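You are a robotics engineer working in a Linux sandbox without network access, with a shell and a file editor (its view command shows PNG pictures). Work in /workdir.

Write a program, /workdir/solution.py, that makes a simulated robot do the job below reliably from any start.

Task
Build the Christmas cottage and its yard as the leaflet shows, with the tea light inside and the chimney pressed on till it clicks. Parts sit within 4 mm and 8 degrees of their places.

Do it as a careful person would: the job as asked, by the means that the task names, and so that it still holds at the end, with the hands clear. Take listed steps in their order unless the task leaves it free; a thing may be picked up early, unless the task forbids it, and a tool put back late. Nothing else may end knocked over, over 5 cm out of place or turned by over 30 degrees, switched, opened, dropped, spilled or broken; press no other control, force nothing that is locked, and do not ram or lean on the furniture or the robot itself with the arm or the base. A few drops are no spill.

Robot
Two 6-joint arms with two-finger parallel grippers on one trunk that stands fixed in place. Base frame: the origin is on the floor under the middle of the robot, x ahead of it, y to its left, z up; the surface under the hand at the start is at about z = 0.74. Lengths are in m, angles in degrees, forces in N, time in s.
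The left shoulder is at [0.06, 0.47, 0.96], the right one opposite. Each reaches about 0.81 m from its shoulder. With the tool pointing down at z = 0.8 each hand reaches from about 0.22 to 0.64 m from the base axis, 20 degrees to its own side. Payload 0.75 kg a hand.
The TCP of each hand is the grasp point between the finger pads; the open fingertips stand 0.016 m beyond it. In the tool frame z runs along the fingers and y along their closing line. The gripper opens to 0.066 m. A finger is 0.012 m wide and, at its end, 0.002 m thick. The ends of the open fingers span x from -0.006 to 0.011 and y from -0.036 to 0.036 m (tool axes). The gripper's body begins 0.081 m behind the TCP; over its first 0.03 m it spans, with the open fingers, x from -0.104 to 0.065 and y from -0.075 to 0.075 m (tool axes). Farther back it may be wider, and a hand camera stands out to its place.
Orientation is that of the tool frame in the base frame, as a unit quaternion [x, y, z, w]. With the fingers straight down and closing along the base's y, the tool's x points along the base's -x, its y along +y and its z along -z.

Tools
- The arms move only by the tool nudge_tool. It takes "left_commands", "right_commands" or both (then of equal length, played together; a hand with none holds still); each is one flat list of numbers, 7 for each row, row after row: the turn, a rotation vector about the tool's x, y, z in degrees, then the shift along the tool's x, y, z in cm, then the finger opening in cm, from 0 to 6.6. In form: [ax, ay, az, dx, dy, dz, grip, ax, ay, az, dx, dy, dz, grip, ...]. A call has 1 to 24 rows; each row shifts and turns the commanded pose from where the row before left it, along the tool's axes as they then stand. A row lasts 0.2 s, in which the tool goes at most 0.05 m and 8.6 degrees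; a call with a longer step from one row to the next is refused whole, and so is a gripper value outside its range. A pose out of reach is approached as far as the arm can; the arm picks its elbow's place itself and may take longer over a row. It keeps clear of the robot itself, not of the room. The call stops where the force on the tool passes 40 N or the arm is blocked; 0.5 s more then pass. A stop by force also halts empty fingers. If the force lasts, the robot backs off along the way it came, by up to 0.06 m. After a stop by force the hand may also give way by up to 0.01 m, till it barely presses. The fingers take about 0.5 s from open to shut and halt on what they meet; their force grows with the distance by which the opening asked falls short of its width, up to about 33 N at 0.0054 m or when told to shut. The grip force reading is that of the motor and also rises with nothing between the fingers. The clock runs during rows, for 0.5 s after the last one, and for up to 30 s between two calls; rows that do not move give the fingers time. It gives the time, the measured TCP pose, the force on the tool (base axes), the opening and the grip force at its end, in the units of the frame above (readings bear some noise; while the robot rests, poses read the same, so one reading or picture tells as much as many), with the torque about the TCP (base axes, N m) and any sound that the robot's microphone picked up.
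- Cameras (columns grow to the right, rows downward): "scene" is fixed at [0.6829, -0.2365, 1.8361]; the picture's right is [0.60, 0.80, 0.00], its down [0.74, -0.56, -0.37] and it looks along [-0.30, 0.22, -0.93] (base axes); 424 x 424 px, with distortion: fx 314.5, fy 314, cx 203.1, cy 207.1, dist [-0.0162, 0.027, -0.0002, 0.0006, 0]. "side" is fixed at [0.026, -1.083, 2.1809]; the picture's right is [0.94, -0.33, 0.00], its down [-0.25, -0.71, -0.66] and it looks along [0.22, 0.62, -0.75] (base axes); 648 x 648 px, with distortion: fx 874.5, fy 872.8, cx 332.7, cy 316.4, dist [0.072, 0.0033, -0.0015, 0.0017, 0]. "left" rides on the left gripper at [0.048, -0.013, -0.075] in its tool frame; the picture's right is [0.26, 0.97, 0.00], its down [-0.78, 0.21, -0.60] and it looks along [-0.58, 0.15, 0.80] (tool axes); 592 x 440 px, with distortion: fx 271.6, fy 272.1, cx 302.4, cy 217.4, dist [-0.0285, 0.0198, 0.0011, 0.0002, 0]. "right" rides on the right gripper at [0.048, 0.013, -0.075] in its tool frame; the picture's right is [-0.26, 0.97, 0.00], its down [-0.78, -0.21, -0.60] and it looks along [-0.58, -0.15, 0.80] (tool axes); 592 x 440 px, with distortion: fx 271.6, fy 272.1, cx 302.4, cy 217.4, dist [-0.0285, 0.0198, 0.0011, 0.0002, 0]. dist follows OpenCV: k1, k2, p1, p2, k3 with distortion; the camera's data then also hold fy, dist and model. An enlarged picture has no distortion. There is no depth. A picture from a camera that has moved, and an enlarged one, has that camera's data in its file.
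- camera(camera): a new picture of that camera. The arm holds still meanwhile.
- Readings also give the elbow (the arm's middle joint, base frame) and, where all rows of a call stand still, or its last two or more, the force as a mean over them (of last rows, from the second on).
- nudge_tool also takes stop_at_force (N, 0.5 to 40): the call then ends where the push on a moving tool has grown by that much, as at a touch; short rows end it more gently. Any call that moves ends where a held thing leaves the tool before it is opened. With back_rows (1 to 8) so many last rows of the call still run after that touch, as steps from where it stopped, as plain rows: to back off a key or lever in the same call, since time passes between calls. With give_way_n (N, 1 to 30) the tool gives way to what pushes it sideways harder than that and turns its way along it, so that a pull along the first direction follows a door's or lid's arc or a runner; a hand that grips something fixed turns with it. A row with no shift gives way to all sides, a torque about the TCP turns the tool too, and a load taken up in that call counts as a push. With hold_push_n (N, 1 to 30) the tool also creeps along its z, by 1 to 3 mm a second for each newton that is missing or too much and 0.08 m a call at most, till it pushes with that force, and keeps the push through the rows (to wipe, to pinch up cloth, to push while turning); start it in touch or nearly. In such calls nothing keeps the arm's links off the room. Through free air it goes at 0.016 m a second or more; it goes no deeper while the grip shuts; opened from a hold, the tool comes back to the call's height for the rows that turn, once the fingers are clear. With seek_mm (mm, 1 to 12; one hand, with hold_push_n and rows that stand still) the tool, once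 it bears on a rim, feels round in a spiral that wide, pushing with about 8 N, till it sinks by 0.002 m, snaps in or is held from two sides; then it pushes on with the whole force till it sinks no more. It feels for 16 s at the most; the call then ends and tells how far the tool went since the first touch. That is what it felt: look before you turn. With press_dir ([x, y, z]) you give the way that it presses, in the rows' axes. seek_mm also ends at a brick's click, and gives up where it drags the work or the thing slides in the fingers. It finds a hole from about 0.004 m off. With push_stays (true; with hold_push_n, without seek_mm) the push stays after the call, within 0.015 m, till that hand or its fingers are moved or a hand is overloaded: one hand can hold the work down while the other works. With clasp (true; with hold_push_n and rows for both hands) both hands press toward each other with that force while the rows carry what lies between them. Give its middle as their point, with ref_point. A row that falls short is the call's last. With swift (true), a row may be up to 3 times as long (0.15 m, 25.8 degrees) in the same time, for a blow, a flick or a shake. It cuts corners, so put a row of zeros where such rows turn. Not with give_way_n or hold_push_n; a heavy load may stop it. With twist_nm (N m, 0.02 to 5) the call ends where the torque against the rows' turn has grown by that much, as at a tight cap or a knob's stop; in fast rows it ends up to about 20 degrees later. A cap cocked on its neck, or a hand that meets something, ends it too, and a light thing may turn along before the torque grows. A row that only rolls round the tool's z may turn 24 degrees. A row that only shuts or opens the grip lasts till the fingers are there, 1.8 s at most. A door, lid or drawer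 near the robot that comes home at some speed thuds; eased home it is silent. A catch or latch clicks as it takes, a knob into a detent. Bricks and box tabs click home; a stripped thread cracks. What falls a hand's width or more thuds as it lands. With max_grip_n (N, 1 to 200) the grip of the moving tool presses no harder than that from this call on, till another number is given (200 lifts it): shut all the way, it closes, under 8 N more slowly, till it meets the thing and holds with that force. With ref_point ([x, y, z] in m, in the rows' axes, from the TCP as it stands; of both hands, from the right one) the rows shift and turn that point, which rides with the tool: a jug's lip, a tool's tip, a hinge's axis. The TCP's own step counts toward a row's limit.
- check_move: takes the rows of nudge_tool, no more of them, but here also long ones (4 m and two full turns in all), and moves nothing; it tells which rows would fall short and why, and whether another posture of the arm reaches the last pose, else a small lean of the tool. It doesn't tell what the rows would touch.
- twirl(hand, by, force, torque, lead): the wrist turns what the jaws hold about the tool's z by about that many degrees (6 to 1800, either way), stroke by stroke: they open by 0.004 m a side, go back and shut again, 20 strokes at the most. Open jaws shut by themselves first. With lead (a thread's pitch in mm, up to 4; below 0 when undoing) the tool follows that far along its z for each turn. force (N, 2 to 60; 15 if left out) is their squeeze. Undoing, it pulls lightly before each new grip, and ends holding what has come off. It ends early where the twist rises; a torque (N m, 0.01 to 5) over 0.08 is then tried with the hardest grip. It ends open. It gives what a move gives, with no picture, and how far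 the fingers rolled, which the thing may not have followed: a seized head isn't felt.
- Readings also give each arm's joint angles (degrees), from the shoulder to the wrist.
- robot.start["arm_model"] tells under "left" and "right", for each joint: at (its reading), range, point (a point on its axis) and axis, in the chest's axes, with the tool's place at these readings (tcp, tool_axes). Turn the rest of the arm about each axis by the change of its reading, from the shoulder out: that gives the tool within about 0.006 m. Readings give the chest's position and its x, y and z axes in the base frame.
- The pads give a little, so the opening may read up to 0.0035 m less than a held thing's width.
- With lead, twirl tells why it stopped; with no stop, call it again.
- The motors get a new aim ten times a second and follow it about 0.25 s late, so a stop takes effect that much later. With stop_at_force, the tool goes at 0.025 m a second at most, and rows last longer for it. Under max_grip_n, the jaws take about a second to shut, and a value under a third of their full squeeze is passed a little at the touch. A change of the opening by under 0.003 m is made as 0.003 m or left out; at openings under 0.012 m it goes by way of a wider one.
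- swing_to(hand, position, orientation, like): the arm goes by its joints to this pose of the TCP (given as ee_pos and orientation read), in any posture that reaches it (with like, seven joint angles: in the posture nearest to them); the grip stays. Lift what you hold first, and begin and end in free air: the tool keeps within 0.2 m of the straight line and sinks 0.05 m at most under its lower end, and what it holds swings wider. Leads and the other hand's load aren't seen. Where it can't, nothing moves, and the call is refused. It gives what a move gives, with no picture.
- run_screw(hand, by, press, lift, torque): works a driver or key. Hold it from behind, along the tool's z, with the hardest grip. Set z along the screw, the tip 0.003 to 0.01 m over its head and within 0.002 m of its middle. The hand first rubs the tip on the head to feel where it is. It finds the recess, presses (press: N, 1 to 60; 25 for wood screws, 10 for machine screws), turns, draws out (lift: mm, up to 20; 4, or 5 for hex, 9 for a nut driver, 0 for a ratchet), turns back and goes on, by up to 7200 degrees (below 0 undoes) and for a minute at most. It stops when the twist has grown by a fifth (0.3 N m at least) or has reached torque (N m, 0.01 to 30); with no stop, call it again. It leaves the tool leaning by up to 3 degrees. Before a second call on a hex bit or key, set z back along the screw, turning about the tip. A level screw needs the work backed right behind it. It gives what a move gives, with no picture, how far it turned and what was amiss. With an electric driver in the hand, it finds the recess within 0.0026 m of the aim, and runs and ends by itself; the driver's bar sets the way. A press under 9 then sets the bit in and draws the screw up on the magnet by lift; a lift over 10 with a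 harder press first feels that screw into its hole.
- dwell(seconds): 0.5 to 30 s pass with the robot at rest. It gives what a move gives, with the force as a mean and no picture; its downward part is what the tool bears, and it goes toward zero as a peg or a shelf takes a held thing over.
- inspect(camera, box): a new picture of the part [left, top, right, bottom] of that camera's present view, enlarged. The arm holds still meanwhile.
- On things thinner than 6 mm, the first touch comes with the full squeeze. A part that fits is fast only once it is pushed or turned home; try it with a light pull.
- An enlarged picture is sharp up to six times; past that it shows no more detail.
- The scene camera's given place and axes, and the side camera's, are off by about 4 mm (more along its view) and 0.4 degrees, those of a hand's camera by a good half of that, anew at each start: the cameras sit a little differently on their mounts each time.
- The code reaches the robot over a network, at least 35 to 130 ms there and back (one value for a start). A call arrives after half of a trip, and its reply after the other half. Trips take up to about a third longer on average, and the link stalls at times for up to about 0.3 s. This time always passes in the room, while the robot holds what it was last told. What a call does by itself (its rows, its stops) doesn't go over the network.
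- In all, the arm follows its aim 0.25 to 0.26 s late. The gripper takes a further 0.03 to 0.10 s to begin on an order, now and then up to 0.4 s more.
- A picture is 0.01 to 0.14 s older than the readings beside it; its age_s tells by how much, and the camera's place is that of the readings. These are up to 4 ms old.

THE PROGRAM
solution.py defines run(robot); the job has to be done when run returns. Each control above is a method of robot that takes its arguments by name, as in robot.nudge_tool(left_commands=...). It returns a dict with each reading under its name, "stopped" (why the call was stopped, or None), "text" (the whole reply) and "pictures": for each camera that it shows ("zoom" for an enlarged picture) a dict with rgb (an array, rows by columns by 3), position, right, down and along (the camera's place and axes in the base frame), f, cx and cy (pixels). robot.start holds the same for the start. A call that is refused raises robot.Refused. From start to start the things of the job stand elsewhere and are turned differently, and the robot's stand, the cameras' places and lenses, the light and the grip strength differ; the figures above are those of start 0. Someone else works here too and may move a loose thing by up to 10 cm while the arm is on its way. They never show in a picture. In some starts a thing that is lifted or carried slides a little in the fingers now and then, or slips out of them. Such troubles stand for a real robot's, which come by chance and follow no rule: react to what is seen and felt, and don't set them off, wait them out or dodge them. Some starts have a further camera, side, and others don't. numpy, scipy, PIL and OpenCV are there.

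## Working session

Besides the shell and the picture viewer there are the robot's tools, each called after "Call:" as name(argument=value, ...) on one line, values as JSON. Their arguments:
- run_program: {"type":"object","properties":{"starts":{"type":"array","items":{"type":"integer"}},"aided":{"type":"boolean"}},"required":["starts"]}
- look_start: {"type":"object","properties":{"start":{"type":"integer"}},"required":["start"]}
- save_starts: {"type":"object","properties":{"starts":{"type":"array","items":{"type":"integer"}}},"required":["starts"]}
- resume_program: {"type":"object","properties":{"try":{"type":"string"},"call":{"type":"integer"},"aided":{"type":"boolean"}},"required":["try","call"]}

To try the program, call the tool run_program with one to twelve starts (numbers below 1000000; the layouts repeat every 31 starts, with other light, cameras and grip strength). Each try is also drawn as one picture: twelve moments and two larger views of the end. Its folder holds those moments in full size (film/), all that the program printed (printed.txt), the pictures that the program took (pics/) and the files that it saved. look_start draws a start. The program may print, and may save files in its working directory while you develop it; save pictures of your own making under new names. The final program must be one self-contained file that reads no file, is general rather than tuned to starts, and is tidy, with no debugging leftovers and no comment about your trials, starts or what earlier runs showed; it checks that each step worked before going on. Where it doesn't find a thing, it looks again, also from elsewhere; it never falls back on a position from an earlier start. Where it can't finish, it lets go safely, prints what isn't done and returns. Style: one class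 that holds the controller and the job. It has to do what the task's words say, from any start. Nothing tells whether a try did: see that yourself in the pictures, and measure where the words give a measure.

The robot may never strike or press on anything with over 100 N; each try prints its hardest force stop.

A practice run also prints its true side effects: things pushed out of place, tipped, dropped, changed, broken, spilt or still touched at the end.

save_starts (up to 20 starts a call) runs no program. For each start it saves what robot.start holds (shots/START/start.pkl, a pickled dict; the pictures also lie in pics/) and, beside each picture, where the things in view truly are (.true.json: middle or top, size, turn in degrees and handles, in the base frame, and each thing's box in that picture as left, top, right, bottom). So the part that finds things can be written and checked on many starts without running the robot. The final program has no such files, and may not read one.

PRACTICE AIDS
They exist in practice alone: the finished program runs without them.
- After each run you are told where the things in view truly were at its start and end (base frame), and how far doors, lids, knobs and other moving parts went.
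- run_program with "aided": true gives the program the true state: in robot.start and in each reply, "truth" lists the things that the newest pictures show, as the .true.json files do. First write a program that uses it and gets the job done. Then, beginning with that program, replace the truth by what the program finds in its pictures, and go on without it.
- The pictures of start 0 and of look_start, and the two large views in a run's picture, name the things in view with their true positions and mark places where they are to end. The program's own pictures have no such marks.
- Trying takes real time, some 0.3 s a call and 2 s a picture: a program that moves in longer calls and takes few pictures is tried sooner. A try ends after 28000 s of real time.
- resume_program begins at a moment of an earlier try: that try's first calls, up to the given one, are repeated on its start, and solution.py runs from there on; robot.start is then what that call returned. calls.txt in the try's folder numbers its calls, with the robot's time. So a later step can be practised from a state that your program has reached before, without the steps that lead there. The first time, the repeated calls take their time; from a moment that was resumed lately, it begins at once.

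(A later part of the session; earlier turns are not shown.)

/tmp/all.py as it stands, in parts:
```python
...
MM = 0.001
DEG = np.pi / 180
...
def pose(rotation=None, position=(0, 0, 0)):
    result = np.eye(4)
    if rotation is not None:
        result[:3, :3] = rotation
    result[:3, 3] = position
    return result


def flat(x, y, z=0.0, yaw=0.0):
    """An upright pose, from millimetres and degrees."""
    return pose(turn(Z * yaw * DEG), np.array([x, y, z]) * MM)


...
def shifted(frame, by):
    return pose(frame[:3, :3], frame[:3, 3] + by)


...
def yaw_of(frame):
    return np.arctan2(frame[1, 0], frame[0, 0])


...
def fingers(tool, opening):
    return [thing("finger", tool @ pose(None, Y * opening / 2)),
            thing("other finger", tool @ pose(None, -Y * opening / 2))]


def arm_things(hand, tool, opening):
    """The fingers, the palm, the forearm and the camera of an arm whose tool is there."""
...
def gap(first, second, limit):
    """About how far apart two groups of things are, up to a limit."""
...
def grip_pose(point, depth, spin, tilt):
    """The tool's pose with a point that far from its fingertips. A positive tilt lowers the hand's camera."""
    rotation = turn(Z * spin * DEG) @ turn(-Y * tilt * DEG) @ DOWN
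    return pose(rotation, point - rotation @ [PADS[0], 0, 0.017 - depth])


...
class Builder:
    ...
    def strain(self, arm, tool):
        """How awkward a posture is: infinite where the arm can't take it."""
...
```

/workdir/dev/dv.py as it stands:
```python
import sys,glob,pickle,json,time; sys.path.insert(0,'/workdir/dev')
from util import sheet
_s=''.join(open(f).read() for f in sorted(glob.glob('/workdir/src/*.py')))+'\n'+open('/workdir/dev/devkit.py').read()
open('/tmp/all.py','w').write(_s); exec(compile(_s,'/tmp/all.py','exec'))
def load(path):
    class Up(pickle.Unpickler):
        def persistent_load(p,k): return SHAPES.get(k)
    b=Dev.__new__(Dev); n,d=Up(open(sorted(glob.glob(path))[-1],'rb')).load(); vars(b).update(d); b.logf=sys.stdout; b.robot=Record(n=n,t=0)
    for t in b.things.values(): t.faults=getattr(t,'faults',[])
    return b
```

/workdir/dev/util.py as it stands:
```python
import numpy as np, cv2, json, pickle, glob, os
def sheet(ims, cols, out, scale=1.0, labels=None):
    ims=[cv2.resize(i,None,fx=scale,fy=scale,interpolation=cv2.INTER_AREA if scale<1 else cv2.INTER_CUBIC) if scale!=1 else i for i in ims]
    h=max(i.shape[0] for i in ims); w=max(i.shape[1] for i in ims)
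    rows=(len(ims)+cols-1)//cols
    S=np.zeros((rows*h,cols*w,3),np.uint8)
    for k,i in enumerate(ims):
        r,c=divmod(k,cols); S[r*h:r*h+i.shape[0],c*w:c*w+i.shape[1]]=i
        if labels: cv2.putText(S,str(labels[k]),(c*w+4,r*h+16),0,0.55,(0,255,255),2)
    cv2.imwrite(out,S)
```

Call:
run_program(starts=[15,14,7,41,32,35,36,39,40,33,37,43], aided=true)

```text
start 15: the program ran to its end; ended at 1637 s after 913 calls; force stops 0; side effects: none; picture: runs/028_start15/film.png
truly, at the start (base frame, m): snowy yard base middle [0.49, 0.115, 0.752], turned -90.0 degrees; grooved corner post middle [0.371, 0.558, 0.785], turned -103.0 degrees; grooved corner post middle [0.356, 0.494, 0.785], turned -103.0 degrees; grooved corner post middle [0.341, 0.43, 0.785], turned -103.0 degrees; grooved corner post middle [0.326, 0.365, 0.785], turned -103.0 degrees; door wall middle [0.422, 0.511, 0.793], turned -103.0 degrees; window wall middle [0.392, 0.384, 0.793], turned -103.0 degrees; gable wall middle [0.485, 0.517, 0.812], turned -103.0 degrees; gable wall middle [0.558, 0.5, 0.812], turned -103.0 degrees; battery tea light middle [0.361, -0.112, 0.776], turned 124.0 degrees; cottage roof middle [0.551, 0.38, 0.785], turned 77.0 degrees; picket fence middle [0.358, -0.244, 0.77], turned -93.0 degrees; picket fence middle [0.413, -0.247, 0.77], turned -93.0 degrees; green brush tree middle [0.623, -0.151, 0.798], turned 31.0 degrees; pink brush tree middle [0.562, -0.174, 0.786], turned -93.0 degrees; red brush tree middle [0.559, -0.326, 0.788], turned 152.0 degrees
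truly, at the end (base frame, m): snowy yard base middle [0.372, 0.115, 0.752], turned -90.0 degrees; grooved corner post middle [0.444, 0.168, 0.787], turned -180.0 degrees; grooved corner post middle [0.445, 0.062, 0.787], turned 90.0 degrees; grooved corner post middle [0.371, 0.062, 0.787], turned 0.0 degrees; grooved corner post middle [0.37, 0.168, 0.787], turned -89.0 degrees; door wall middle [0.371, 0.114, 0.795], turned -90.0 degrees; window wall middle [0.445, 0.114, 0.795], turned 91.0 degrees; gable wall middle [0.408, 0.062, 0.814], turned 0.0 degrees; gable wall middle [0.407, 0.168, 0.814], turned 1.0 degrees; battery tea light middle [0.407, 0.114, 0.778], turned -36.0 degrees; cottage roof middle [0.408, 0.114, 0.859], turned -89.0 degrees; picket fence middle [0.287, 0.057, 0.772], turned 90.0 degrees; picket fence middle [0.286, 0.173, 0.772], turned -90.0 degrees; green brush tree middle [0.434, 0.218, 0.806], turned 42.0 degrees; pink brush tree middle [0.352, 0.215, 0.788], turned 155.0 degrees; red brush tree middle [0.428, 0.012, 0.796], turned 105.0 degrees

start 14: the program ran to its end; ended at 1791 s after 985 calls; force stops 0; side effects: none; picture: runs/028_start14/film.png
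truly, at the start (base frame, m): snowy yard base middle [0.461, 0.028, 0.752], turned 87.0 degrees; grooved corner post middle [0.341, 0.414, 0.785], turned -90.0 degrees; grooved corner post middle [0.341, 0.348, 0.785], turned -90.0 degrees; grooved corner post middle [0.341, 0.282, 0.785], turned -90.0 degrees; grooved corner post middle [0.342, 0.216, 0.785], turned -90.0 degrees; door wall middle [0.401, 0.379, 0.793], turned -90.0 degrees; window wall middle [0.402, 0.249, 0.793], turned -90.0 degrees; gable wall middle [0.461, 0.399, 0.812], turned -90.0 degrees; gable wall middle [0.536, 0.4, 0.812], turned -90.0 degrees; battery tea light middle [0.308, -0.264, 0.765], turned -43.0 degrees; cottage roof middle [0.512, 0.263, 0.794], turned -90.0 degrees; picket fence middle [0.357, -0.351, 0.77], turned -94.0 degrees; picket fence middle [0.412, -0.355, 0.77], turned -94.0 degrees; green brush tree middle [0.526, -0.108, 0.782], turned -109.0 degrees; pink brush tree middle [0.688, -0.32, 0.753], turned -91.0 degrees; red brush tree middle [0.593, -0.438, 0.788], turned 12.0 degrees
truly, at the end (base frame, m): snowy yard base middle [0.372, 0.036, 0.752], turned 87.0 degrees; grooved corner post middle [0.297, -0.012, 0.787], turned -3.0 degrees; grooved corner post middle [0.304, 0.093, 0.787], turned -93.0 degrees; grooved corner post middle [0.378, 0.089, 0.787], turned 176.0 degrees; grooved corner post middle [0.371, -0.017, 0.787], turned 86.0 degrees; door wall middle [0.375, 0.036, 0.795], turned 87.0 degrees; window wall middle [0.301, 0.041, 0.795], turned -93.0 degrees; gable wall middle [0.34, 0.091, 0.814], turned 176.0 degrees; gable wall middle [0.333, -0.015, 0.814], turned 176.0 degrees; battery tea light middle [0.338, 0.038, 0.778],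 turned -125.0 degrees; cottage roof middle [0.337, 0.038, 0.859], turned -94.0 degrees; picket fence middle [0.462, 0.089, 0.772], turned -94.0 degrees; picket fence middle [0.454, -0.028, 0.772], turned 87.0 degrees; green brush tree middle [0.304, -0.063, 0.806], turned 37.0 degrees; pink brush tree middle [0.386, -0.065, 0.788], turned 38.0 degrees; red brush tree middle [0.324, 0.142, 0.796], turned 146.0 degrees

start 7: the program ran to its end; ended at 1581 s after 891 calls; force stops 0; side effects: none; picture: runs/028_start7/film.png
truly, at the start (base frame, m): snowy yard base middle [0.52, 0.02, 0.752], turned -95.0 degrees; grooved corner post middle [0.371, 0.464, 0.785], turned -98.0 degrees; grooved corner post middle [0.362, 0.398, 0.785], turned -98.0 degrees; grooved corner post middle [0.353, 0.333, 0.785], turned -98.0 degrees; grooved corner post middle [0.344, 0.268, 0.785], turned -98.0 degrees; door wall middle [0.426, 0.421, 0.793], turned -98.0 degrees; window wall middle [0.408, 0.292, 0.793], turned -98.0 degrees; gable wall middle [0.488, 0.433, 0.812], turned -98.0 degrees; gable wall middle [0.563, 0.422, 0.812], turned -98.0 degrees; battery tea light middle [0.357, -0.242, 0.776], turned 57.0 degrees; cottage roof middle [0.568, 0.266, 0.794], turned -17.0 degrees; picket fence middle [0.337, -0.365, 0.77], turned -96.0 degrees; picket fence middle [0.392, -0.37, 0.77], turned -96.0 degrees; green brush tree middle [0.612, -0.201, 0.798], turned -121.0 degrees; pink brush tree middle [0.544, -0.305, 0.786], turned -96.0 degrees; red brush tree middle [0.536, -0.389, 0.794], turned -96.0 degrees
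truly, at the end (base frame, m): snowy yard base middle [0.377, 0.04, 0.752], turned -93.0 degrees; grooved corner post middle [0.452, 0.089, 0.787], turned 177.0 degrees; grooved corner post middle [0.446, -0.017, 0.787], turned 87.0 degrees; grooved corner post middle [0.373, -0.013, 0.787], turned -3.0 degrees; grooved corner post middle [0.378, 0.093, 0.787], turned -93.0 degrees; door wall middle [0.433, 0.294, 0.768], turned -58.0 degrees; window wall middle [0.449, 0.036, 0.795], turned 87.0 degrees; gable wall middle [0.409, -0.015, 0.814], turned 177.0 degrees; gable wall middle [0.415, 0.091, 0.814], turned 178.0 degrees; battery tea light middle [0.413, 0.037, 0.778], turned 101.0 degrees; cottage roof middle [0.412, 0.037, 0.859], turned -93.0 degrees; picket fence middle [0.289, -0.013, 0.772], turned 87.0 degrees; picket fence middle [0.295, 0.102, 0.772], turned -93.0 degrees; green brush tree middle [0.444, 0.139, 0.806], turned -135.0 degrees; pink brush tree middle [0.363, 0.141, 0.788], turned 13.0 degrees; red brush tree middle [0.427, -0.066, 0.796], turned -103.0 degrees

start 41: the program did not end by itself; ended at 22 s after 19 calls; force stops 0; side effects: none; picture: runs/028_start41/film.png
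truly, at the start (base frame, m): snowy yard base middle [0.457, -0.025, 0.752], turned -1.0 degrees; grooved corner post middle [0.357, 0.449, 0.785], turned -93.0 degrees; grooved corner post middle [0.353, 0.384, 0.785], turned -93.0 degrees; grooved corner post middle [0.349, 0.318, 0.785], turned -93.0 degrees; grooved corner post middle [0.346, 0.252, 0.785], turned -93.0 degrees; door wall middle [0.415, 0.411, 0.793], turned -93.0 degrees; window wall middle [0.408, 0.281, 0.793], turned -93.0 degrees; gable wall middle [0.476, 0.428, 0.812], turned -93.0 degrees; gable wall middle [0.551, 0.424, 0.812], turned -93.0 degrees; battery tea light middle [0.634, -0.295, 0.759], turned -93.0 degrees; cottage roof middle [0.536, 0.267, 0.794], turned -137.0 degrees; picket fence middle [0.354, -0.361, 0.77], turned -91.0 degrees; picket fence middle [0.409, -0.362, 0.77], turned -91.0 degrees; green brush tree middle [0.612, -0.2, 0.798], turned 144.0 degrees; pink brush tree middle [0.495, -0.513, 0.753], turned 177.0 degrees; red brush tree middle [0.554, -0.368, 0.794], turned -91.0 degrees
truly, at the end (base frame, m): snowy yard base middle [0.457, -0.025, 0.752], turned -1.0 degrees; grooved corner post middle [0.357, 0.449, 0.785], turned -93.0 degrees; grooved corner post middle [0.353, 0.384, 0.785], turned -93.0 degrees; grooved corner post middle [0.349, 0.318, 0.785], turned -93.0 degrees; grooved corner post middle [0.346, 0.252, 0.785], turned -93.0 degrees; door wall middle [0.415, 0.411, 0.793], turned -93.0 degrees; window wall middle [0.408, 0.281, 0.793], turned -93.0 degrees; gable wall middle [0.476, 0.428, 0.812], turned -93.0 degrees; gable wall middle [0.551, 0.424, 0.812], turned -93.0 degrees; battery tea light middle [0.634, -0.295, 0.759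], turned -93.0 degrees; cottage roof middle [0.536, 0.267, 0.794], turned -137.0 degrees; picket fence middle [0.354, -0.361, 0.77], turned -91.0 degrees; picket fence middle [0.409, -0.362, 0.77], turned -91.0 degrees; green brush tree middle [0.612, -0.2, 0.798], turned 144.0 degrees; pink brush tree middle [0.495, -0.513, 0.753], turned 177.0 degrees; red brush tree middle [0.554, -0.368, 0.794], turned -91.0 degrees

start 32: the program ran to its end; ended at 1669 s after 1005 calls; force stops 0; side effects: none; picture: runs/028_start32/film.png
truly, at the start (base frame, m): snowy yard base middle [0.471, 0.074, 0.752], turned -87.0 degrees; grooved corner post middle [0.297, 0.483, 0.785], turned -83.0 degrees; grooved corner post middle [0.306, 0.417, 0.785], turned -83.0 degrees; grooved corner post middle [0.314, 0.352, 0.785], turned -83.0 degrees; grooved corner post middle [0.322, 0.286, 0.785], turned -83.0 degrees; door wall middle [0.361, 0.456, 0.793], turned -83.0 degrees; window wall middle [0.378, 0.327, 0.793], turned -83.0 degrees; gable wall middle [0.418, 0.483, 0.812], turned -83.0 degrees; gable wall middle [0.492, 0.493, 0.812], turned -83.0 degrees; battery tea light middle [0.362, -0.214, 0.776], turned 61.0 degrees; cottage roof middle [0.491, 0.316, 0.794], turned -83.0 degrees; picket fence middle [0.315, -0.315, 0.77], turned -90.0 degrees; picket fence middle [0.37, -0.315, 0.77], turned -90.0 degrees; green brush tree middle [0.676, -0.337, 0.754], turned -133.0 degrees; pink brush tree middle [0.644, -0.255, 0.753], turned -33.0 degrees; red brush tree middle [0.496, -0.387, 0.788], turned -89.0 degrees
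truly, at the end (base frame, m): snowy yard base middle [0.375, 0.069, 0.752], turned -87.0 degrees; grooved corner post middle [0.443, 0.127, 0.788], turned -177.0 degrees; grooved corner post middle [0.45, 0.021, 0.788], turned 93.0 degrees; grooved corner post middle [0.376, 0.016, 0.788], turned 3.0 degrees; grooved corner post middle [0.37, 0.122, 0.788], turned -86.0 degrees; door wall middle [0.373, 0.069, 0.795], turned -87.0 degrees; window wall middle [0.447, 0.074, 0.795], turned 94.0 degrees; gable wall middle [0.413, 0.018, 0.814], turned 4.0 degrees; gable wall middle [0.407, 0.125, 0.814], turned -176.0 degrees; battery tea light middle [0.41, 0.073, 0.778], turned 127.0 degrees; cottage roof middle [0.41, 0.074, 0.859], turned 93.0 degrees; picket fence middle [0.293, 0.007, 0.772], turned 93.0 degrees; picket fence middle [0.285, 0.122, 0.772], turned -86.0 degrees; green brush tree middle [0.431, 0.176, 0.806], turned -123.0 degrees; pink brush tree middle [0.349, 0.168, 0.788], turned 13.0 degrees; red brush tree middle [0.436, -0.03, 0.796], turned -71.0 degrees

start 35: the program ran to its end; ended at 1413 s after 864 calls; force stops 0; side effects: none; picture: runs/028_start35/film.png
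truly, at the start (base frame, m): snowy yard base middle [0.48, 0.028, 0.752], turned -11.0 degrees; grooved corner post middle [0.354, 0.412, 0.785], turned -85.0 degrees; grooved corner post middle [0.359, 0.346, 0.785], turned -85.0 degrees; grooved corner post middle [0.365, 0.28, 0.785], turned -85.0 degrees; grooved corner post middle [0.37, 0.215, 0.785], turned -85.0 degrees; door wall middle [0.417, 0.382, 0.793], turned -85.0 degrees; window wall middle [0.427, 0.252, 0.793], turned -85.0 degrees; gable wall middle [0.475, 0.407, 0.812], turned -85.0 degrees; gable wall middle [0.549, 0.413, 0.812], turned -85.0 degrees; battery tea light middle [0.303, -0.303, 0.765], turned -4.0 degrees; cottage roof middle [0.559, 0.276, 0.794], turned -15.0 degrees; picket fence middle [0.359, -0.38, 0.77], turned -89.0 degrees; picket fence middle [0.414, -0.379, 0.77], turned -89.0 degrees; green brush tree middle [0.614, -0.268, 0.798], turned 9.0 degrees; pink brush tree middle [0.558, -0.297, 0.786], turned -89.0 degrees; red brush tree middle [0.583, -0.552, 0.754], turned -55.0 degrees
truly, at the end (base frame, m): snowy yard base middle [0.414, 0.041, 0.752], turned -9.0 degrees; grooved corner post middle [0.373, 0.12, 0.787], turned -99.0 degrees; grooved corner post middle [0.477, 0.104, 0.787], turned 171.0 degrees; grooved corner post middle [0.466, 0.031, 0.787], turned 81.0 degrees; grooved corner post middle [0.361, 0.047, 0.787], turned -8.0 degrees; door wall middle [0.414, 0.039, 0.795], turned 171.0 degrees; window wall middle [0.425, 0.112, 0.795], turned 171.0 degrees; gable wall middle [0.472, 0.068, 0.814], turned 81.0 degrees; gable wall middle [0.367, 0.085, 0.814], turned -99.0 degrees; battery tea light middle [0.42, 0.076, 0.778], turned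 -167.0 degrees; cottage roof middle [0.418, 0.077, 0.859], turned -9.0 degrees; picket fence middle [0.458, -0.053, 0.772], turned -9.0 degrees; picket fence middle [0.344, -0.035, 0.772], turned 171.0 degrees; green brush tree middle [0.322, 0.118, 0.806], turned 80.0 degrees; pink brush tree middle [0.312, 0.037, 0.788], turned -168.0 degrees; red brush tree middle [0.524, 0.08, 0.796], turned 61.0 degrees

start 36: the program ran to its end; ended at 1576 s after 928 calls; force stops 1, the hardest at 41 N; side effects: none; picture: runs/028_start36/film.png
truly, at the start (base frame, m): snowy yard base middle [0.519, 0.016, 0.752], turned -91.0 degrees; grooved corner post middle [0.364, 0.452, 0.785], turned -95.0 degrees; grooved corner post middle [0.359, 0.386, 0.785], turned -95.0 degrees; grooved corner post middle [0.353, 0.32, 0.785], turned -95.0 degrees; grooved corner post middle [0.348, 0.254, 0.785], turned -95.0 degrees; door wall middle [0.421, 0.412, 0.793], turned -95.0 degrees; window wall middle [0.41, 0.282, 0.793], turned -95.0 degrees; gable wall middle [0.483, 0.427, 0.812], turned -95.0 degrees; gable wall middle [0.557, 0.42, 0.812], turned -95.0 degrees; battery tea light middle [0.286, -0.382, 0.759], turned 100.0 degrees; cottage roof middle [0.552, 0.271, 0.794], turned -74.0 degrees; picket fence middle [0.359, -0.378, 0.77], turned -91.0 degrees; picket fence middle [0.414, -0.379, 0.77], turned -91.0 degrees; green brush tree middle [0.587, -0.121, 0.775], turned 110.0 degrees; pink brush tree middle [0.559, -0.3, 0.786], turned -91.0 degrees; red brush tree middle [0.618, -0.312, 0.788], turned -166.0 degrees
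truly, at the end (base frame, m): snowy yard base middle [0.377, 0.04, 0.752], turned -89.0 degrees; grooved corner post middle [0.448, 0.094, 0.787], turned -179.0 degrees; grooved corner post middle [0.45, -0.011, 0.787], turned 90.0 degrees; grooved corner post middle [0.376, -0.013, 0.787], turned 1.0 degrees; grooved corner post middle [0.374, 0.093, 0.787], turned -89.0 degrees; door wall middle [0.375, 0.04, 0.795], turned -89.0 degrees; window wall middle [0.449, 0.041, 0.795], turned -89.0 degrees; gable wall middle [0.412, -0.012, 0.814], turned -179.0 degrees; battery tea light middle [0.412, 0.04, 0.778], turned -53.0 degrees; cottage roof middle [0.411, 0.04, 0.859], turned 91.0 degrees; picket fence middle [0.292, -0.02, 0.772], turned 91.0 degrees; picket fence middle [0.29, 0.097, 0.772], turned -89.0 degrees; green brush tree middle [0.437, 0.144, 0.806], turned 160.0 degrees; pink brush tree middle [0.355, 0.14, 0.788], turned -148.0 degrees; red brush tree middle [0.434, -0.062, 0.796], turned -50.0 degrees; little lamp post middle [0.328, 0.075, 0.796], turned -152.0 degrees

start 39: the program ran to its end; ended at 1647 s after 941 calls; force stops 0; side effects: none; picture: runs/028_start39/film.png
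truly, at the start (base frame, m): snowy yard base middle [0.426, 0.128, 0.752], turned -159.0 degrees; grooved corner post middle [0.307, 0.563, 0.785], turned -95.0 degrees; grooved corner post middle [0.301, 0.497, 0.785], turned -95.0 degrees; grooved corner post middle [0.296, 0.431, 0.785], turned -95.0 degrees; grooved corner post middle [0.29, 0.365, 0.785], turned -95.0 degrees; door wall middle [0.364, 0.523, 0.793], turned -95.0 degrees; window wall middle [0.353, 0.393, 0.793], turned -95.0 degrees; gable wall middle [0.425, 0.538, 0.812], turned -95.0 degrees; gable wall middle [0.5, 0.531, 0.812], turned -95.0 degrees; battery tea light middle [0.249, -0.327, 0.753], turned -101.0 degrees; cottage roof middle [0.483, 0.363, 0.794], turned -92.0 degrees; picket fence middle [0.343, -0.284, 0.77], turned -84.0 degrees; picket fence middle [0.398, -0.278, 0.77], turned -84.0 degrees; green brush tree middle [0.525, -0.098, 0.804], turned -84.0 degrees; pink brush tree middle [0.534, -0.183, 0.786], turned -84.0 degrees; red brush tree middle [0.56, -0.409, 0.754], turned -117.0 degrees
truly, at the end (base frame, m): snowy yard base middle [0.388, 0.087, 0.752], turned -159.0 degrees; grooved corner post middle [0.463, 0.038, 0.787], turned 110.0 degrees; grooved corner post middle [0.364, 0.001, 0.787], turned 21.0 degrees; grooved corner post middle [0.338, 0.07, 0.787], turned -70.0 degrees; grooved corner post middle [0.437, 0.107, 0.787], turned -159.0 degrees; door wall middle [0.388, 0.089, 0.795], turned 21.0 degrees; window wall middle [0.413, 0.019, 0.795], turned -159.0 degrees; gable wall middle [0.351, 0.035, 0.814], turned 110.0 degrees; gable wall middle [0.451, 0.072, 0.814], turned -69.0 degrees; battery tea light middle [0.4, 0.054, 0.778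], turned 123.0 degrees; cottage roof middle [0.401, 0.053, 0.859], turned -160.0 degrees; picket fence middle [0.304, 0.147, 0.772], turned -159.0 degrees; picket fence middle [0.413, 0.188, 0.772], turned -159.0 degrees; green brush tree middle [0.506, 0.065, 0.806], turned -147.0 degrees; pink brush tree middle [0.475, 0.141, 0.788], turned -127.0 degrees; red brush tree middle [0.311, -0.001, 0.796], turned -45.0 degrees

start 40: the program ran to its end; ended at 1688 s after 964 calls; force stops 1, the hardest at 40 N; side effects: none; picture: runs/028_start40/film.png
truly, at the start (base frame, m): snowy yard base middle [0.455, 0.028, 0.752], turned -171.0 degrees; grooved corner post middle [0.349, 0.465, 0.785], turned -94.0 degrees; grooved corner post middle [0.344, 0.399, 0.785], turned -94.0 degrees; grooved corner post middle [0.339, 0.333, 0.785], turned -94.0 degrees; grooved corner post middle [0.334, 0.267, 0.785], turned -94.0 degrees; door wall middle [0.406, 0.425, 0.793], turned -94.0 degrees; window wall middle [0.396, 0.296, 0.793], turned -94.0 degrees; gable wall middle [0.467, 0.441, 0.812], turned -94.0 degrees; gable wall middle [0.542, 0.435, 0.812], turned -94.0 degrees; battery tea light middle [0.518, -0.131, 0.765], turned 6.0 degrees; cottage roof middle [0.535, 0.291, 0.794], turned 33.0 degrees; picket fence middle [0.369, -0.359, 0.77], turned -90.0 degrees; picket fence middle [0.424, -0.359, 0.77], turned -90.0 degrees; green brush tree middle [0.604, -0.514, 0.754], turned -177.0 degrees; pink brush tree middle [0.57, -0.281, 0.786], turned -90.0 degrees; red brush tree middle [0.569, -0.366, 0.794], turned -90.0 degrees
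truly, at the end (base frame, m): snowy yard base middle [0.395, 0.036, 0.752], turned -172.0 degrees; grooved corner post middle [0.457, -0.029, 0.788], turned 97.0 degrees; grooved corner post middle [0.352, -0.042, 0.787], turned 8.0 degrees; grooved corner post middle [0.342, 0.031, 0.787], turned -83.0 degrees; grooved corner post middle [0.448, 0.045, 0.788], turned -172.0 degrees; door wall middle [0.394, 0.037, 0.795], turned -173.0 degrees; window wall middle [0.404, -0.036, 0.795], turned -173.0 degrees; gable wall middle [0.347, -0.006, 0.814], turned -83.0 degrees; gable wall middle [0.453, 0.008, 0.814], turned 97.0 degrees; battery tea light middle [0.4, 0.002, 0.778], turned 126.0 degrees; cottage roof middle [0.4, 0.001, 0.859], turned 7.0 degrees; picket fence middle [0.327, 0.114, 0.772], turned 8.0 degrees; picket fence middle [0.442, 0.128, 0.772], turned -173.0 degrees; green brush tree middle [0.505, -0.012, 0.806], turned -99.0 degrees; pink brush tree middle [0.492, 0.069, 0.788], turned -126.0 degrees; red brush tree middle [0.3, -0.032, 0.796], turned 29.0 degrees

start 33: the program ran to its end; ended at 1586 s after 947 calls; force stops 0; side effects: none; picture: runs/028_start33/film.png
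truly, at the start (base frame, m): snowy yard base middle [0.502, 0.036, 0.752], turned -98.0 degrees; grooved corner post middle [0.371, 0.456, 0.785], turned -92.0 degrees; grooved corner post middle [0.369, 0.39, 0.785], turned -92.0 degrees; grooved corner post middle [0.366, 0.324, 0.785], turned -92.0 degrees; grooved corner post middle [0.363, 0.258, 0.785], turned -92.0 degrees; door wall middle [0.43, 0.419, 0.793], turned -92.0 degrees; window wall middle [0.424, 0.289, 0.793], turned -92.0 degrees; gable wall middle [0.491, 0.436, 0.812], turned -92.0 degrees; gable wall middle [0.566, 0.433, 0.812], turned -92.0 degrees; battery tea light middle [0.387, -0.227, 0.776], turned -94.0 degrees; cottage roof middle [0.572, 0.292, 0.794], turned -13.0 degrees; picket fence middle [0.332, -0.347, 0.77], turned -93.0 degrees; picket fence middle [0.387, -0.351, 0.77], turned -93.0 degrees; green brush tree middle [0.541, -0.194, 0.804], turned -93.0 degrees; pink brush tree middle [0.383, -0.439, 0.78], turned -83.0 degrees; red brush tree middle [0.593, -0.293, 0.788], turned 102.0 degrees
truly, at the end (base frame, m): snowy yard base middle [0.377, 0.038, 0.752], turned -98.0 degrees; grooved corner post middle [0.456, 0.081, 0.787], turned 172.0 degrees; grooved corner post middle [0.441, -0.024, 0.787], turned 82.0 degrees; grooved corner post middle [0.368, -0.014, 0.787], turned -8.0 degrees; grooved corner post middle [0.383, 0.091, 0.787], turned -98.0 degrees; door wall middle [0.376, 0.039, 0.795], turned 82.0 degrees; window wall middle [0.449, 0.029, 0.795], turned -98.0 degrees; gable wall middle [0.405, -0.018, 0.814], turned -8.0 degrees; gable wall middle [0.418, 0.086, 0.814], turned 173.0 degrees; battery tea light middle [0.412, 0.035, 0.778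], turned -18.0 degrees; cottage roof middle [0.412, 0.035, 0.859], turned -97.0 degrees; picket fence middle [0.285, -0.008, 0.772], turned 82.0 degrees; picket fence middle [0.301, 0.107, 0.772], turned -98.0 degrees; green brush tree middle [0.453, 0.132, 0.806], turned -88.0 degrees; pink brush tree middle [0.372, 0.14, 0.788], turned 71.0 degrees; red brush tree middle [0.418, -0.071, 0.796], turned -150.0 degrees

start 37: the program ran to its end; ended at 1391 s after 855 calls; force stops 0; side effects: none; picture: runs/028_start37/film.png
truly, at the start (base frame, m): snowy yard base middle [0.508, -0.007, 0.752], turned 13.0 degrees; grooved corner post middle [0.395, 0.451, 0.785], turned -108.0 degrees; grooved corner post middle [0.374, 0.388, 0.785], turned -108.0 degrees; grooved corner post middle [0.354, 0.325, 0.785], turned -108.0 degrees; grooved corner post middle [0.333, 0.263, 0.785], turned -108.0 degrees; door wall middle [0.441, 0.399, 0.793], turned -108.0 degrees; window wall middle [0.4, 0.275, 0.793], turned -108.0 degrees; gable wall middle [0.504, 0.399, 0.812], turned -108.0 degrees; gable wall middle [0.575, 0.376, 0.812], turned -108.0 degrees; battery tea light middle [0.508, -0.377, 0.776], turned -93.0 degrees; cottage roof middle [0.5, 0.217, 0.794], turned -4.0 degrees; picket fence middle [0.401, -0.386, 0.77], turned -84.0 degrees; picket fence middle [0.456, -0.38, 0.77], turned -84.0 degrees; green brush tree middle [0.584, -0.201, 0.804], turned -84.0 degrees; pink brush tree middle [0.592, -0.286, 0.786], turned -84.0 degrees; red brush tree middle [0.608, -0.439, 0.788], turned 41.0 degrees
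truly, at the end (base frame, m): snowy yard base middle [0.407, 0.017, 0.752], turned 15.0 degrees; grooved corner post middle [0.337, 0.073, 0.788], turned -76.0 degrees; grooved corner post middle [0.44, 0.1, 0.787], turned -165.0 degrees; grooved corner post middle [0.459, 0.028, 0.787], turned 104.0 degrees; grooved corner post middle [0.356, 0.002, 0.788], turned 15.0 degrees; door wall middle [0.408, 0.015, 0.795], turned 15.0 degrees; window wall middle [0.39, 0.086, 0.795], turned 15.0 degrees; gable wall middle [0.45, 0.064, 0.814], turned -75.0 degrees; gable wall middle [0.346, 0.037, 0.814], turned -75.0 degrees; battery tea light middle [0.398, 0.051, 0.778], turned 33.0 degrees; cottage roof middle [0.398, 0.05, 0.859], turned 15.0 degrees; picket fence middle [0.485, -0.051, 0.772], turned -166.0 degrees; picket fence middle [0.373, -0.081, 0.772], turned -165.0 degrees; green brush tree middle [0.292, 0.051, 0.806], turned -131.0 degrees; pink brush tree middle [0.315, -0.027, 0.788], turned -92.0 degrees; red brush tree middle [0.493, 0.096, 0.796], turned 41.0 degrees

start 43: the program ran to its end; ended at 1689 s after 960 calls; force stops 0; side effects: none; picture: runs/028_start43/film.png
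truly, at the start (base frame, m): snowy yard base middle [0.548, 0.099, 0.752], turned -95.0 degrees; grooved corner post middle [0.396, 0.493, 0.785], turned -91.0 degrees; grooved corner post middle [0.395, 0.427, 0.785], turned -91.0 degrees; grooved corner post middle [0.395, 0.361, 0.785], turned -91.0 degrees; grooved corner post middle [0.394, 0.295, 0.785], turned -91.0 degrees; door wall middle [0.456, 0.458, 0.793], turned -91.0 degrees; window wall middle [0.454, 0.328, 0.793], turned -91.0 degrees; gable wall middle [0.516, 0.477, 0.812], turned -91.0 degrees; gable wall middle [0.591, 0.476, 0.812], turned -91.0 degrees; battery tea light middle [0.611, -0.206, 0.776], turned 141.0 degrees; cottage roof middle [0.564, 0.339, 0.794], turned -91.0 degrees; picket fence middle [0.398, -0.299, 0.77], turned -90.0 degrees; picket fence middle [0.453, -0.298, 0.77], turned -90.0 degrees; green brush tree middle [0.597, -0.132, 0.804], turned -90.0 degrees; pink brush tree middle [0.379, -0.456, 0.753], turned 30.0 degrees; red brush tree middle [0.741, -0.31, 0.754], turned 5.0 degrees
truly, at the end (base frame, m): snowy yard base middle [0.423, 0.066, 0.752], turned -97.0 degrees; grooved corner post middle [0.501, 0.109, 0.787], turned 173.0 degrees; grooved corner post middle [0.488, 0.004, 0.787], turned 83.0 degrees; grooved corner post middle [0.414, 0.013, 0.787], turned -7.0 degrees; grooved corner post middle [0.428, 0.118, 0.787], turned -97.0 degrees; door wall middle [0.421, 0.065, 0.795], turned 83.0 degrees; window wall middle [0.495, 0.056, 0.795], turned 83.0 degrees; gable wall middle [0.451, 0.008, 0.814], turned -7.0 degrees; gable wall middle [0.464, 0.114, 0.814], turned 173.0 degrees; battery tea light middle [0.475, -0.449, 0.758], turned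 148.0 degrees; cottage roof middle [0.458, 0.061, 0.859], turned 83.0 degrees; picket fence middle [0.33, 0.019, 0.772], turned -97.0 degrees; picket fence middle [0.345, 0.134, 0.772], turned 83.0 degrees; green brush tree middle [0.497, 0.16, 0.806], turned -102.0 degrees; pink brush tree middle [0.415, 0.167, 0.788], turned 35.0 degrees; red brush tree middle [0.465, -0.043, 0.796], turned -26.0 degrees
```

```bash
cd /workdir; dev/sm 28 | cut -c1-620; cat runs/028_start41/printed.txt | tail -5; tail -3 runs/028_start41/log.txt | cut -c1-200; ls runs/028_start41
```

```text
7: pre:0 @0[<stopped in row 10 (left hand): the held >; <stopped in row 9 (left hand): the held t>] post1:2 post2:1 post3:1 post4:1 tealight:1 @249[X sits badly in fingers] gable1:1 gable2:1 windowwall:1 doorwall:0 @424[<heard: thud, stopped in row 19 (left han>; X slipped out of fingers; ASIDE door wall; no grip gets hold of X; ASIDE door wall; no grip gets hold of X; ASIDE door wall; no grip gets hold of X; GAVE UP] roof:1 chimney:1H @489[<heard: snap>] greentree:1H pinktree:1 redtree:1 snowman:1 lamp:3 fence1:1H fence2:2
14: pre:0 @0[ASIDE green tree] post1:1 post2:1 post3:2 post4:2 tealight:1 gable1:1 gable2:1 windowwall:1 doorwall:2 roof:3 chimney:1H @531[<heard: snap>] greentree:1H pinktree:1H redtree:1H snowman:2 lamp:1 fence1:1 fence2:1H
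15: pre:0 @0[ASIDE chimney; no grip gets hold of chimney; ASIDE chimney; no grip gets hold of chimney; ASIDE chimney; no grip gets hold of chimney; ASIDE chimney; no grip gets hold of chimney; ASIDE chimney; no grip gets hold of chimney; ASIDE chimney; no grip gets hold of chimney; ASIDE chimney; no grip gets hold of chimney; ASIDE chimney; no grip gets hold of chimney] post1:1 post2:1 post3:1 post4:3 tealight:1 gable1:1 gable2:1 windowwall:1 doorwall:1 roof:1 chimney:1H @516[<heard: snap>] greentree:1H pinktree:2 redtree:1 snowman:1 lamp:1 fence1:1 fence2:1
32: pre:0 post1:1 post2:2 post3:1 post4:5 tealight:1 gable1:1 gable2:1 windowwall:1 doorwall:1 roof:1 chimney:3H @545[<heard: snap>] greentree:1H pinktree:6H redtree:1 snowman:1 lamp:1 fence1:1H @892[X sits badly in fingers] fence2:1
33: pre:0 @0[<stopped in row 9 (left hand): the held t>; <stopped in row 13 (left hand): the held >] post1:3 post2:1 post3:1 post4:1 tealight:1 gable1:1 gable2:2 windowwall:1 doorwall:1 roof:1 chimney:1H @512[<heard: snap>] greentree:2H pinktree:2 redtree:1 snowman:1 lamp:1 fence1:1H fence2:3
35: pre:0 @0[<stopped in row 13 (left hand): the held >] post1:1 post2:2 post3:1 post4:1 tealight:1 @228[X sits badly in fingers] gable1:2 gable2:1 windowwall:1 doorwall:1 roof:1 chimney:1H @490[<heard: snap>] greentree:1 pinktree:1 redtree:1H snowman:1 lamp:1 fence1:1 fence2:1
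36: pre:0 @0[<stopped in row 8 (left hand): the held t>; <stopped in row 9 (left hand): the held t>] post1:1 post2:1 post3:1 post4:1 tealight:1H gable1:1 gable2:1 windowwall:1 doorwall:1 roof:1 chimney:1 @521[<stopped in row 4 (left hand): the force >; <heard: snap>] greentree:1H pinktree:1 @648[X sits badly in fingers] redtree:1 snowman:1 lamp:1 fence1:3H fence2:1
37: pre:0 post1:2 post2:3 post3:1 post4:1 tealight:1 gable1:1 gable2:1 windowwall:1 doorwall:1 roof:1 @453[<stopped in row 5 (left hand): the held t>; X slipped out of fingers] chimney:1 @516[<heard: snap>] greentree:1 pinktree:1 redtree:1H snowman:1 lamp:1 fence1:1 fence2:1
39: pre:0 @0[ASIDE chimney] post1:1 post2:1 post3:1 post4:2 tealight:1H gable1:1 gable2:1 windowwall:3 doorwall:1 roof:1 chimney:1 @536[<heard: snap>] greentree:1 pinktree:1H redtree:1H snowman:1 lamp:1 fence1:1H fence2:1H
40: pre:0 post1:1 post2:1 post3:1 post4:2 tealight:1 @225[X sits badly in fingers] gable1:1 gable2:1 windowwall:2 doorwall:2 roof:1 chimney:1 @533[<stopped in row 3 (right hand): the force>; <heard: snap>] greentree:1H pinktree:2 redtree:1 snowman:1 lamp:1H fence1:1H fence2:1
41: pre:0
43: pre:0 @0[<stopped in row 8 (left hand): the held t>; <stopped in row 14 (left hand): the held >] post1:1 post2:2 post3:3 post4:1 tealight:0 @254[ASIDE tea light*4; GAVE UP] gable1:1 gable2:1 windowwall:1 doorwall:1 roof:1 chimney:1H @539[<heard: snap>] greentree:1H pinktree:1H redtree:1HH snowman:1 lamp:1 fence1:1 fence2:1
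[19 22s]   see#14 s sur 0.7 base:583/597(0.3) boar:190/192(0.5) rack:165/184(0.1) 
[19 22s]   see#15 l sur 1.6 base:209/226(3.7) boar:54/57(4.1) rack:60/66(3.2) !snowman:0.47
[19 22s]   see#16 r sur 1.4 base:248/254(3.6) boar:116/120(4.0) rack:13/23(2.8) !snowman:0.33
calls.txt
film
film.png
log.txt
pics
printed.txt
see
solution.py
```

```bash
cd /workdir && free -m; (dmesg 2>/dev/null | grep -i -E "oom|killed" | tail -3); ls runs/028_start41/pics | tr '\n' ' '; cat runs/028_start41/pics/$(ls runs/028_start41/pics | grep json | grep -v true | head -1) | cut -c1-500; cat runs/028_start41/calls.txt | awk '{printf "%s:%s ",$1,$4}'; du -sh runs/028_start7/*| sort -h | tail -4
```

```text
               total        used        free      shared  buff/cache   available
Mem:            3984         336        3677          13         189        3648
Swap:              0           0           0
000_left.json 000_left.png 000_right.json 000_right.png 000_scene.json 000_scene.png 000_side.json 000_side.png 001_left.json 001_left.png 002_right.json 002_right.png 003_scene.json 003_scene.png 004_zoom.json 004_zoom.png 005_zoom.json 005_zoom.png 008_scene.json 008_scene.png 009_zoom.json 009_zoom.png 010_zoom.json 010_zoom.png 011_left.json 011_left.png 012_right.json 012_right.png 016_scene.json 016_scene.png 017_zoom.json 017_zoom.png 018_zoom.json 018_zoom.png 019_left.json 019_left.png 020_right.json 020_right.png {"position": [0.2669, 0.1481, 1.1286], "right": [-0.2566, 0.9665, 0.0112], "down": [0.7817, 0.2007, 0.5905], "along": [0.5683, 0.1603, -0.807], "f": 271.6, "cx": 302.4, "cy": 217.4, "fy": 272.1, "dist": [-0.0285, 0.0198, 0.0011, 0.0002, 0], "model": "radial", "age_s": 0.115}
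1:camera 2:camera 3:camera 4:inspect 5:inspect 6:swing_to 7:swing_to 8:camera 9:inspect 10:inspect 11:camera 12:camera 13:nudge_tool 14:nudge_tool 15:camera 16:inspect 17:inspect 18:camera 19:camera 1.2M	runs/028_start7/film.png
2.2M	runs/028_start7/film
26M	runs/028_start7/see
109M	runs/028_start7/pics
```

```bash
cd /workdir && dev/lr 28 7 424 445 230 | head -24; echo; dev/lr 28 37 453 475 230 | grep -v "see#" | head
```

```text
[424 695s]   see#125 r sur 2.0 base:213/235(0.2) boar:37/37(0.2) rack:26/27(0.1) wind:259/261(0.7) 
[424 695s]   see#126 l sur 2.0 base:455/478(0.4) rack:21/21(0.1) wind:192/196(0.3) 
[424 695s] RESULT window wall [ 0.39 -0.68  0.2   0.07 -0.2   0.27]
[424 695s] ===== door wall 951s real
[424 695s] PLAN door wall 0.2s start left 0/r0 0.00 end left 0/r0 0.02  = 0.2
[428 707s]   see#127 l sur 1.2 base:30/30(0.8) rack:240/240(0.8) door:282/323(0.9) 
[432 713s] closed door wall 2.70 4.00 [ 0.75 -0.    0.07 -0.   -0.06  0.  ]
[434 716s] PLAN door wall 0.0s start left 0/r0 0.00 end left 0/r0 0.00  = 0.2
[437 732s]   reply ['heard: thud', 'stopped in row 19 (left hand): the held thing left the tool; the commanded pose is now the measured one'] [-2.1, 1.2, -2.0] [0.7, 0.6, 2.1]
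[437 732s] TROUBLE the door wall slipped out of the fingers
[439 734s]   doubt
[441 740s]   see#128 l sur 0.2 base:37/37(0.3) rack:86/87(0.3) 
[445 749s]   see#129 l sur 0.6 rack:130/134(0.3) 

[453 709s] RESULT door wall [-0.17 -0.33  0.25  0.21  0.06  0.4 ]
[453 709s] ===== roof 1003s real
[463 726s] PIN#137 roof True [501.07 222.18 793.46] tilt 0 0.59/23.65/0.68 0.40/14.94/0.41 0.28/10.02/0.11 0.28/8.96/0.12 0.18/6.80/0.15 0.35/23.65/0.68
[463 726s] PLAN roof 0.1s start left 10/r0 0.02 end left 10/r0 0.02  = 0.1
[470 739s] closed roof 13.20 14.00 [-0.16  0.   -0.55  0.   -0.11 -0.  ]
[472 742s] PLAN roof 0.0s start left 9/r0 0.00 end left 9/r0 0.01  = 0.0
[473 745s]   reply ['stopped in row 5 (left hand): the held thing left the tool; the commanded pose is now the measured one'] [2.0, -1.6, -0.3] [0.6, 0.6, 0.3]
[473 745s] TROUBLE the roof slipped out of the fingers
[475 747s]   doubt
```

```bash
cd /workdir && dev/lr 28 43 254 310 150 | grep -v "see#" | head -24; for s in 7:249:275 35:228:252 40:225:250; do IFS=: read a b c <<< $s; dev/lr 28 $a $b $c 150 | grep -B3 -A2 "TROUBLE" | head -7; done; ls runs/028_start43/cp_* runs/028_start35/cp_tr*
```

```text
[254 425s] RESULT post 4 [ 0.4   0.03  0.09  0.05 -0.33  0.49]
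[254 425s] ===== tea light 670s real
[254 425s] PLAN tea light 9.6s none
[254 425s] PLAN tea light 9.7s none
[254 425s] PLAN tea light 9.2s none
[254 425s] ASIDE tea light
[254 425s] PLAN tea light 0.6s start right 20/r0 0.08 end right 20/r0 0.08  = 0.2
[262 470s] closed tea light 36.40 38.00 [-0.12  0.   -1.35 -0.   -0.23  0.  ]
[264 473s] PLAN tea light 0.0s start right 19/r0 0.00 end right 19/r0 0.06  = 0.1
[273 487s] PLAN tea light 11.4s none
[273 487s] PLAN tea light 11.3s none
[273 487s] ASIDE tea light
[273 487s] PLAN tea light 0.3s start right 0/r0 0.00 end right 0/r0 0.00  = 0.0
[280 521s] closed tea light 36.40 38.00 [ 0.61 -0.   -0.71  0.   -0.1   0.  ]
[282 524s] PLAN tea light 0.0s start right 0/r0 0.00 end right 0/r0 0.00  = 0.0
[291 535s] PLAN tea light 11.2s none
[291 535s] PLAN tea light 10.9s none
[291 535s] ASIDE tea light
[291 535s] PLAN tea light 0.3s start right 0/r0 0.00 end right 0/r0 0.00  = 0.0
[298 569s] closed tea light 36.70 38.00 [-0.23 -0.    0.25  0.   -0.16 -0.  ]
[300 572s] PLAN tea light 0.0s start right 0/r0 0.00 end right 0/r0 0.00  = 0.0
[309 582s] PLAN tea light 11.4s none
[309 582s] PLAN tea light 11.3s none
[309 582s] ASIDE tea light
[270 468s]   see#81 l sur 0.3 tea :66/94(0.2) 
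[270 468s]   doubt
[270 468s]   see#82 r sur 0.7 tea :99/137(0.2) 
[270 468s] TROUBLE the tea light sits badly in the fingers
[273 476s]   doubt
[273 476s] PLAN tea light 0.0s start right -9/r0 0.00 end right -9/r0 3.30  = 3.8
[237 382s] PLAN tea light 0.0s start right -20/r0 0.00 end right -20/r0 1.93  = 2.9
[245 408s]   see#77 l sur 1.3 base:216/232(0.7) rack:37/37(0.4) tea :19/21(1.3) 
[245 408s]   see#78 r sur 2.2 base:164/171(0.7) rack:62/62(0.5) tea :58/67(1.6) 
[245 408s] TROUBLE the tea light sits badly in the fingers
[248 414s]   doubt
[248 414s] PLAN tea light 0.0s start right -17/r0 0.00 end right -17/r0 2.14  = 3.1
[243 456s]   see#72 l sur 1.4 base:261/279(0.8) boar:25/26(0.7) tea :12/13(1.8) 
[243 456s]   see#73 r sur 2.0 base:180/180(0.9) tea :46/70(1.3) 
[245 456s]   seek#74 tea light 0.75>0.77
[245 456s] TROUBLE the tea light sits badly in the fingers
[246 460s]   doubt
[246 460s] PLAN tea light 5.3s start right -30/r0 0.00 end right -30/r0 0.13 STOP [ 375. -250.  758.] = 6.2
runs/028_start35/cp_trouble_245.pkl
runs/028_start43/cp_chimney_606.pkl
runs/028_start43/cp_cleared_63.pkl
runs/028_start43/cp_cleared_93.pkl
runs/028_start43/cp_doorwall_496.pkl
runs/028_start43/cp_drag_93.pkl
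runs/028_start43/cp_end_960.pkl
runs/028_start43/cp_failtealight_327.pkl
runs/028_start43/cp_fence1_909.pkl
runs/028_start43/cp_fence2_946.pkl
runs/028_start43/cp_gable1_368.pkl
runs/028_start43/cp_gable2_405.pkl
runs/028_start43/cp_greentree_665.pkl
runs/028_start43/cp_lamp_872.pkl
runs/028_start43/cp_pinktree_719.pkl
runs/028_start43/cp_post1_126.pkl
runs/028_start43/cp_post2_172.pkl
runs/028_start43/cp_post3_220.pkl
runs/028_start43/cp_post4_254.pkl
runs/028_start43/cp_redtree_795.pkl
runs/028_start43/cp_roof_539.pkl
runs/028_start43/cp_snowman_835.pkl
runs/028_start43/cp_survey_19.pkl
runs/028_start43/cp_windowwall_449.pkl
```

```bash
cd /workdir/dev && export OMP_NUM_THREADS=1 OPENBLAS_NUM_THREADS=1 && cat > t34.py <<'E'
from dv import *
b=load('../runs/028_start43/cp_post4*'); T=b.things; it=T['tea light']; seat=T['base'].pose@flat(0,35); posts=[T['post %d'%i] for i in (1,2,3,4)]
print(seat[:3,3],yaw_of(seat)/DEG)
print('spin  '+' '.join('%9d'%t for t in (0,10,20,30,45,60)))
for spin in range(0,360,15):
    row=[]
    for tilt in (0,10,20,30,45,60):
        tool=seat@grip_pose(Z*13.5*MM,5*MM,spin,tilt)
        P=arm_things('left',tool,0.047); n=min(gap(fingers(shifted(tool,h*Z),.047),posts,.02) for h in (0,.015,.04)); f=gap(P[2:3]+P[4:],posts,.04)
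        s=[b.strain(a,tool)+b.strain(a,shifted(tool,.025*Z)) for a in b.arms.values()]
        row.append('%2d/%2d %3s'%(n*1e3,f*1e3,'-' if min(s)>20 else 'lr'[int(np.argmin(s))]+'%d'%min(s)))
    print('%4d  '%spin+' '.join(row))
E
python t34.py
```

```text
[0.46 0.06 0.76] -97.26462724240046
spin          0        10        20        30        45        60
   0  13/23  l0  3/11  l0 -7/ 4  l0 -12/ 0  l0 -13/ 8  l0 -13/10  l0
  15   4/23  l0 -3/11  l0 -11/ 2  l0 -12/-4  l0 -11/ 2  l0 -9/ 2  l0
  30  -1/23  l0 -2/11  l0 -3/ 0  l0 -3/-7  l0 -2/-1  l1  2/-1   -
  45   2/23  l0  2/11  l0  2/ 0  l0  1/-7  l0  1/ 0   -  0/-1   -
  60   3/23  l0  3/11  l0 -2/ 2  l0 -10/-2  l0 -13/ 2   - -12/ 3   -
  75   1/23  l0  0/13  l0 -10/ 6  l0 -13/ 6  l0 -13/10  l0 -13/12   -
  90   1/23  l0 -5/14  l0 -7/14  l0 -8/15  l0 -8/14  l0 -6/18  l0
 105   1/23  l0  0/12  l0 -10/ 6  l0 -13/ 6  l0 -13/10  l0 -13/12  l0
 120   3/23  l0  3/11  l0 -1/ 2  l0 -10/-2  l0 -13/ 2  l0 -13/ 3  l0
 135   2/23  l0  2/11  l0  2/ 0  l0  2/-7  r0  1/-1  r1  1/-1   -
 150   0/23  l0 -3/11  l0 -3/ 0  l1 -3/-7  r0 -2/-1   -  2/-1   -
 165   5/23  l0 -3/11  l1 -12/ 2   - -7/-3  r0 -8/ 2  r1 -8/ 2   -
 180  14/23  l0  4/11   - -7/ 4   - -12/ 1  r0 -12/ 8  r0 -12/10  r0
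 195   4/23  l0 -3/10   - -11/ 1   - -11/-4   - -11/ 1  r0 -9/ 2  r0
 210  -1/23  l0 -2/10   - -3/ 0   - -2/-7   - -1/-1   -  2/-1   -
 225   2/23   -  2/10   -  2/ 0   -  1/-7   -  0/-1   -  0/-1   -
 240   3/23   -  3/10   - -2/ 2   - -10/-2   - -13/ 2   - -12/ 3   -
 255   1/23  l0  0/12   - -10/ 6   - -13/ 6   - -13/10   - -12/12   -
 270   1/23  l0 -5/15   - -7/15   - -8/15   - -8/14   - -6/18   -
 285   1/23  l0  0/12   - -10/ 6   - -13/ 6   - -13/10   - -13/12   -
 300   3/23  l0  3/10  l1 -1/ 2   - -10/-2   - -13/ 2   - -13/ 3   -
 315   2/23  l0  2/10  l0  2/ 0  l0  2/-7   -  1/-1   -  1/-1   -
 330   0/23  l0 -3/10  l0 -3/ 0  l0 -3/-7  l0 -2/-1  l0  2/-1   -
 345   4/23  l0 -3/10  l0 -12/ 2  l0 -7/-4  l0 -8/ 2  l0 -8/ 2  l0
```

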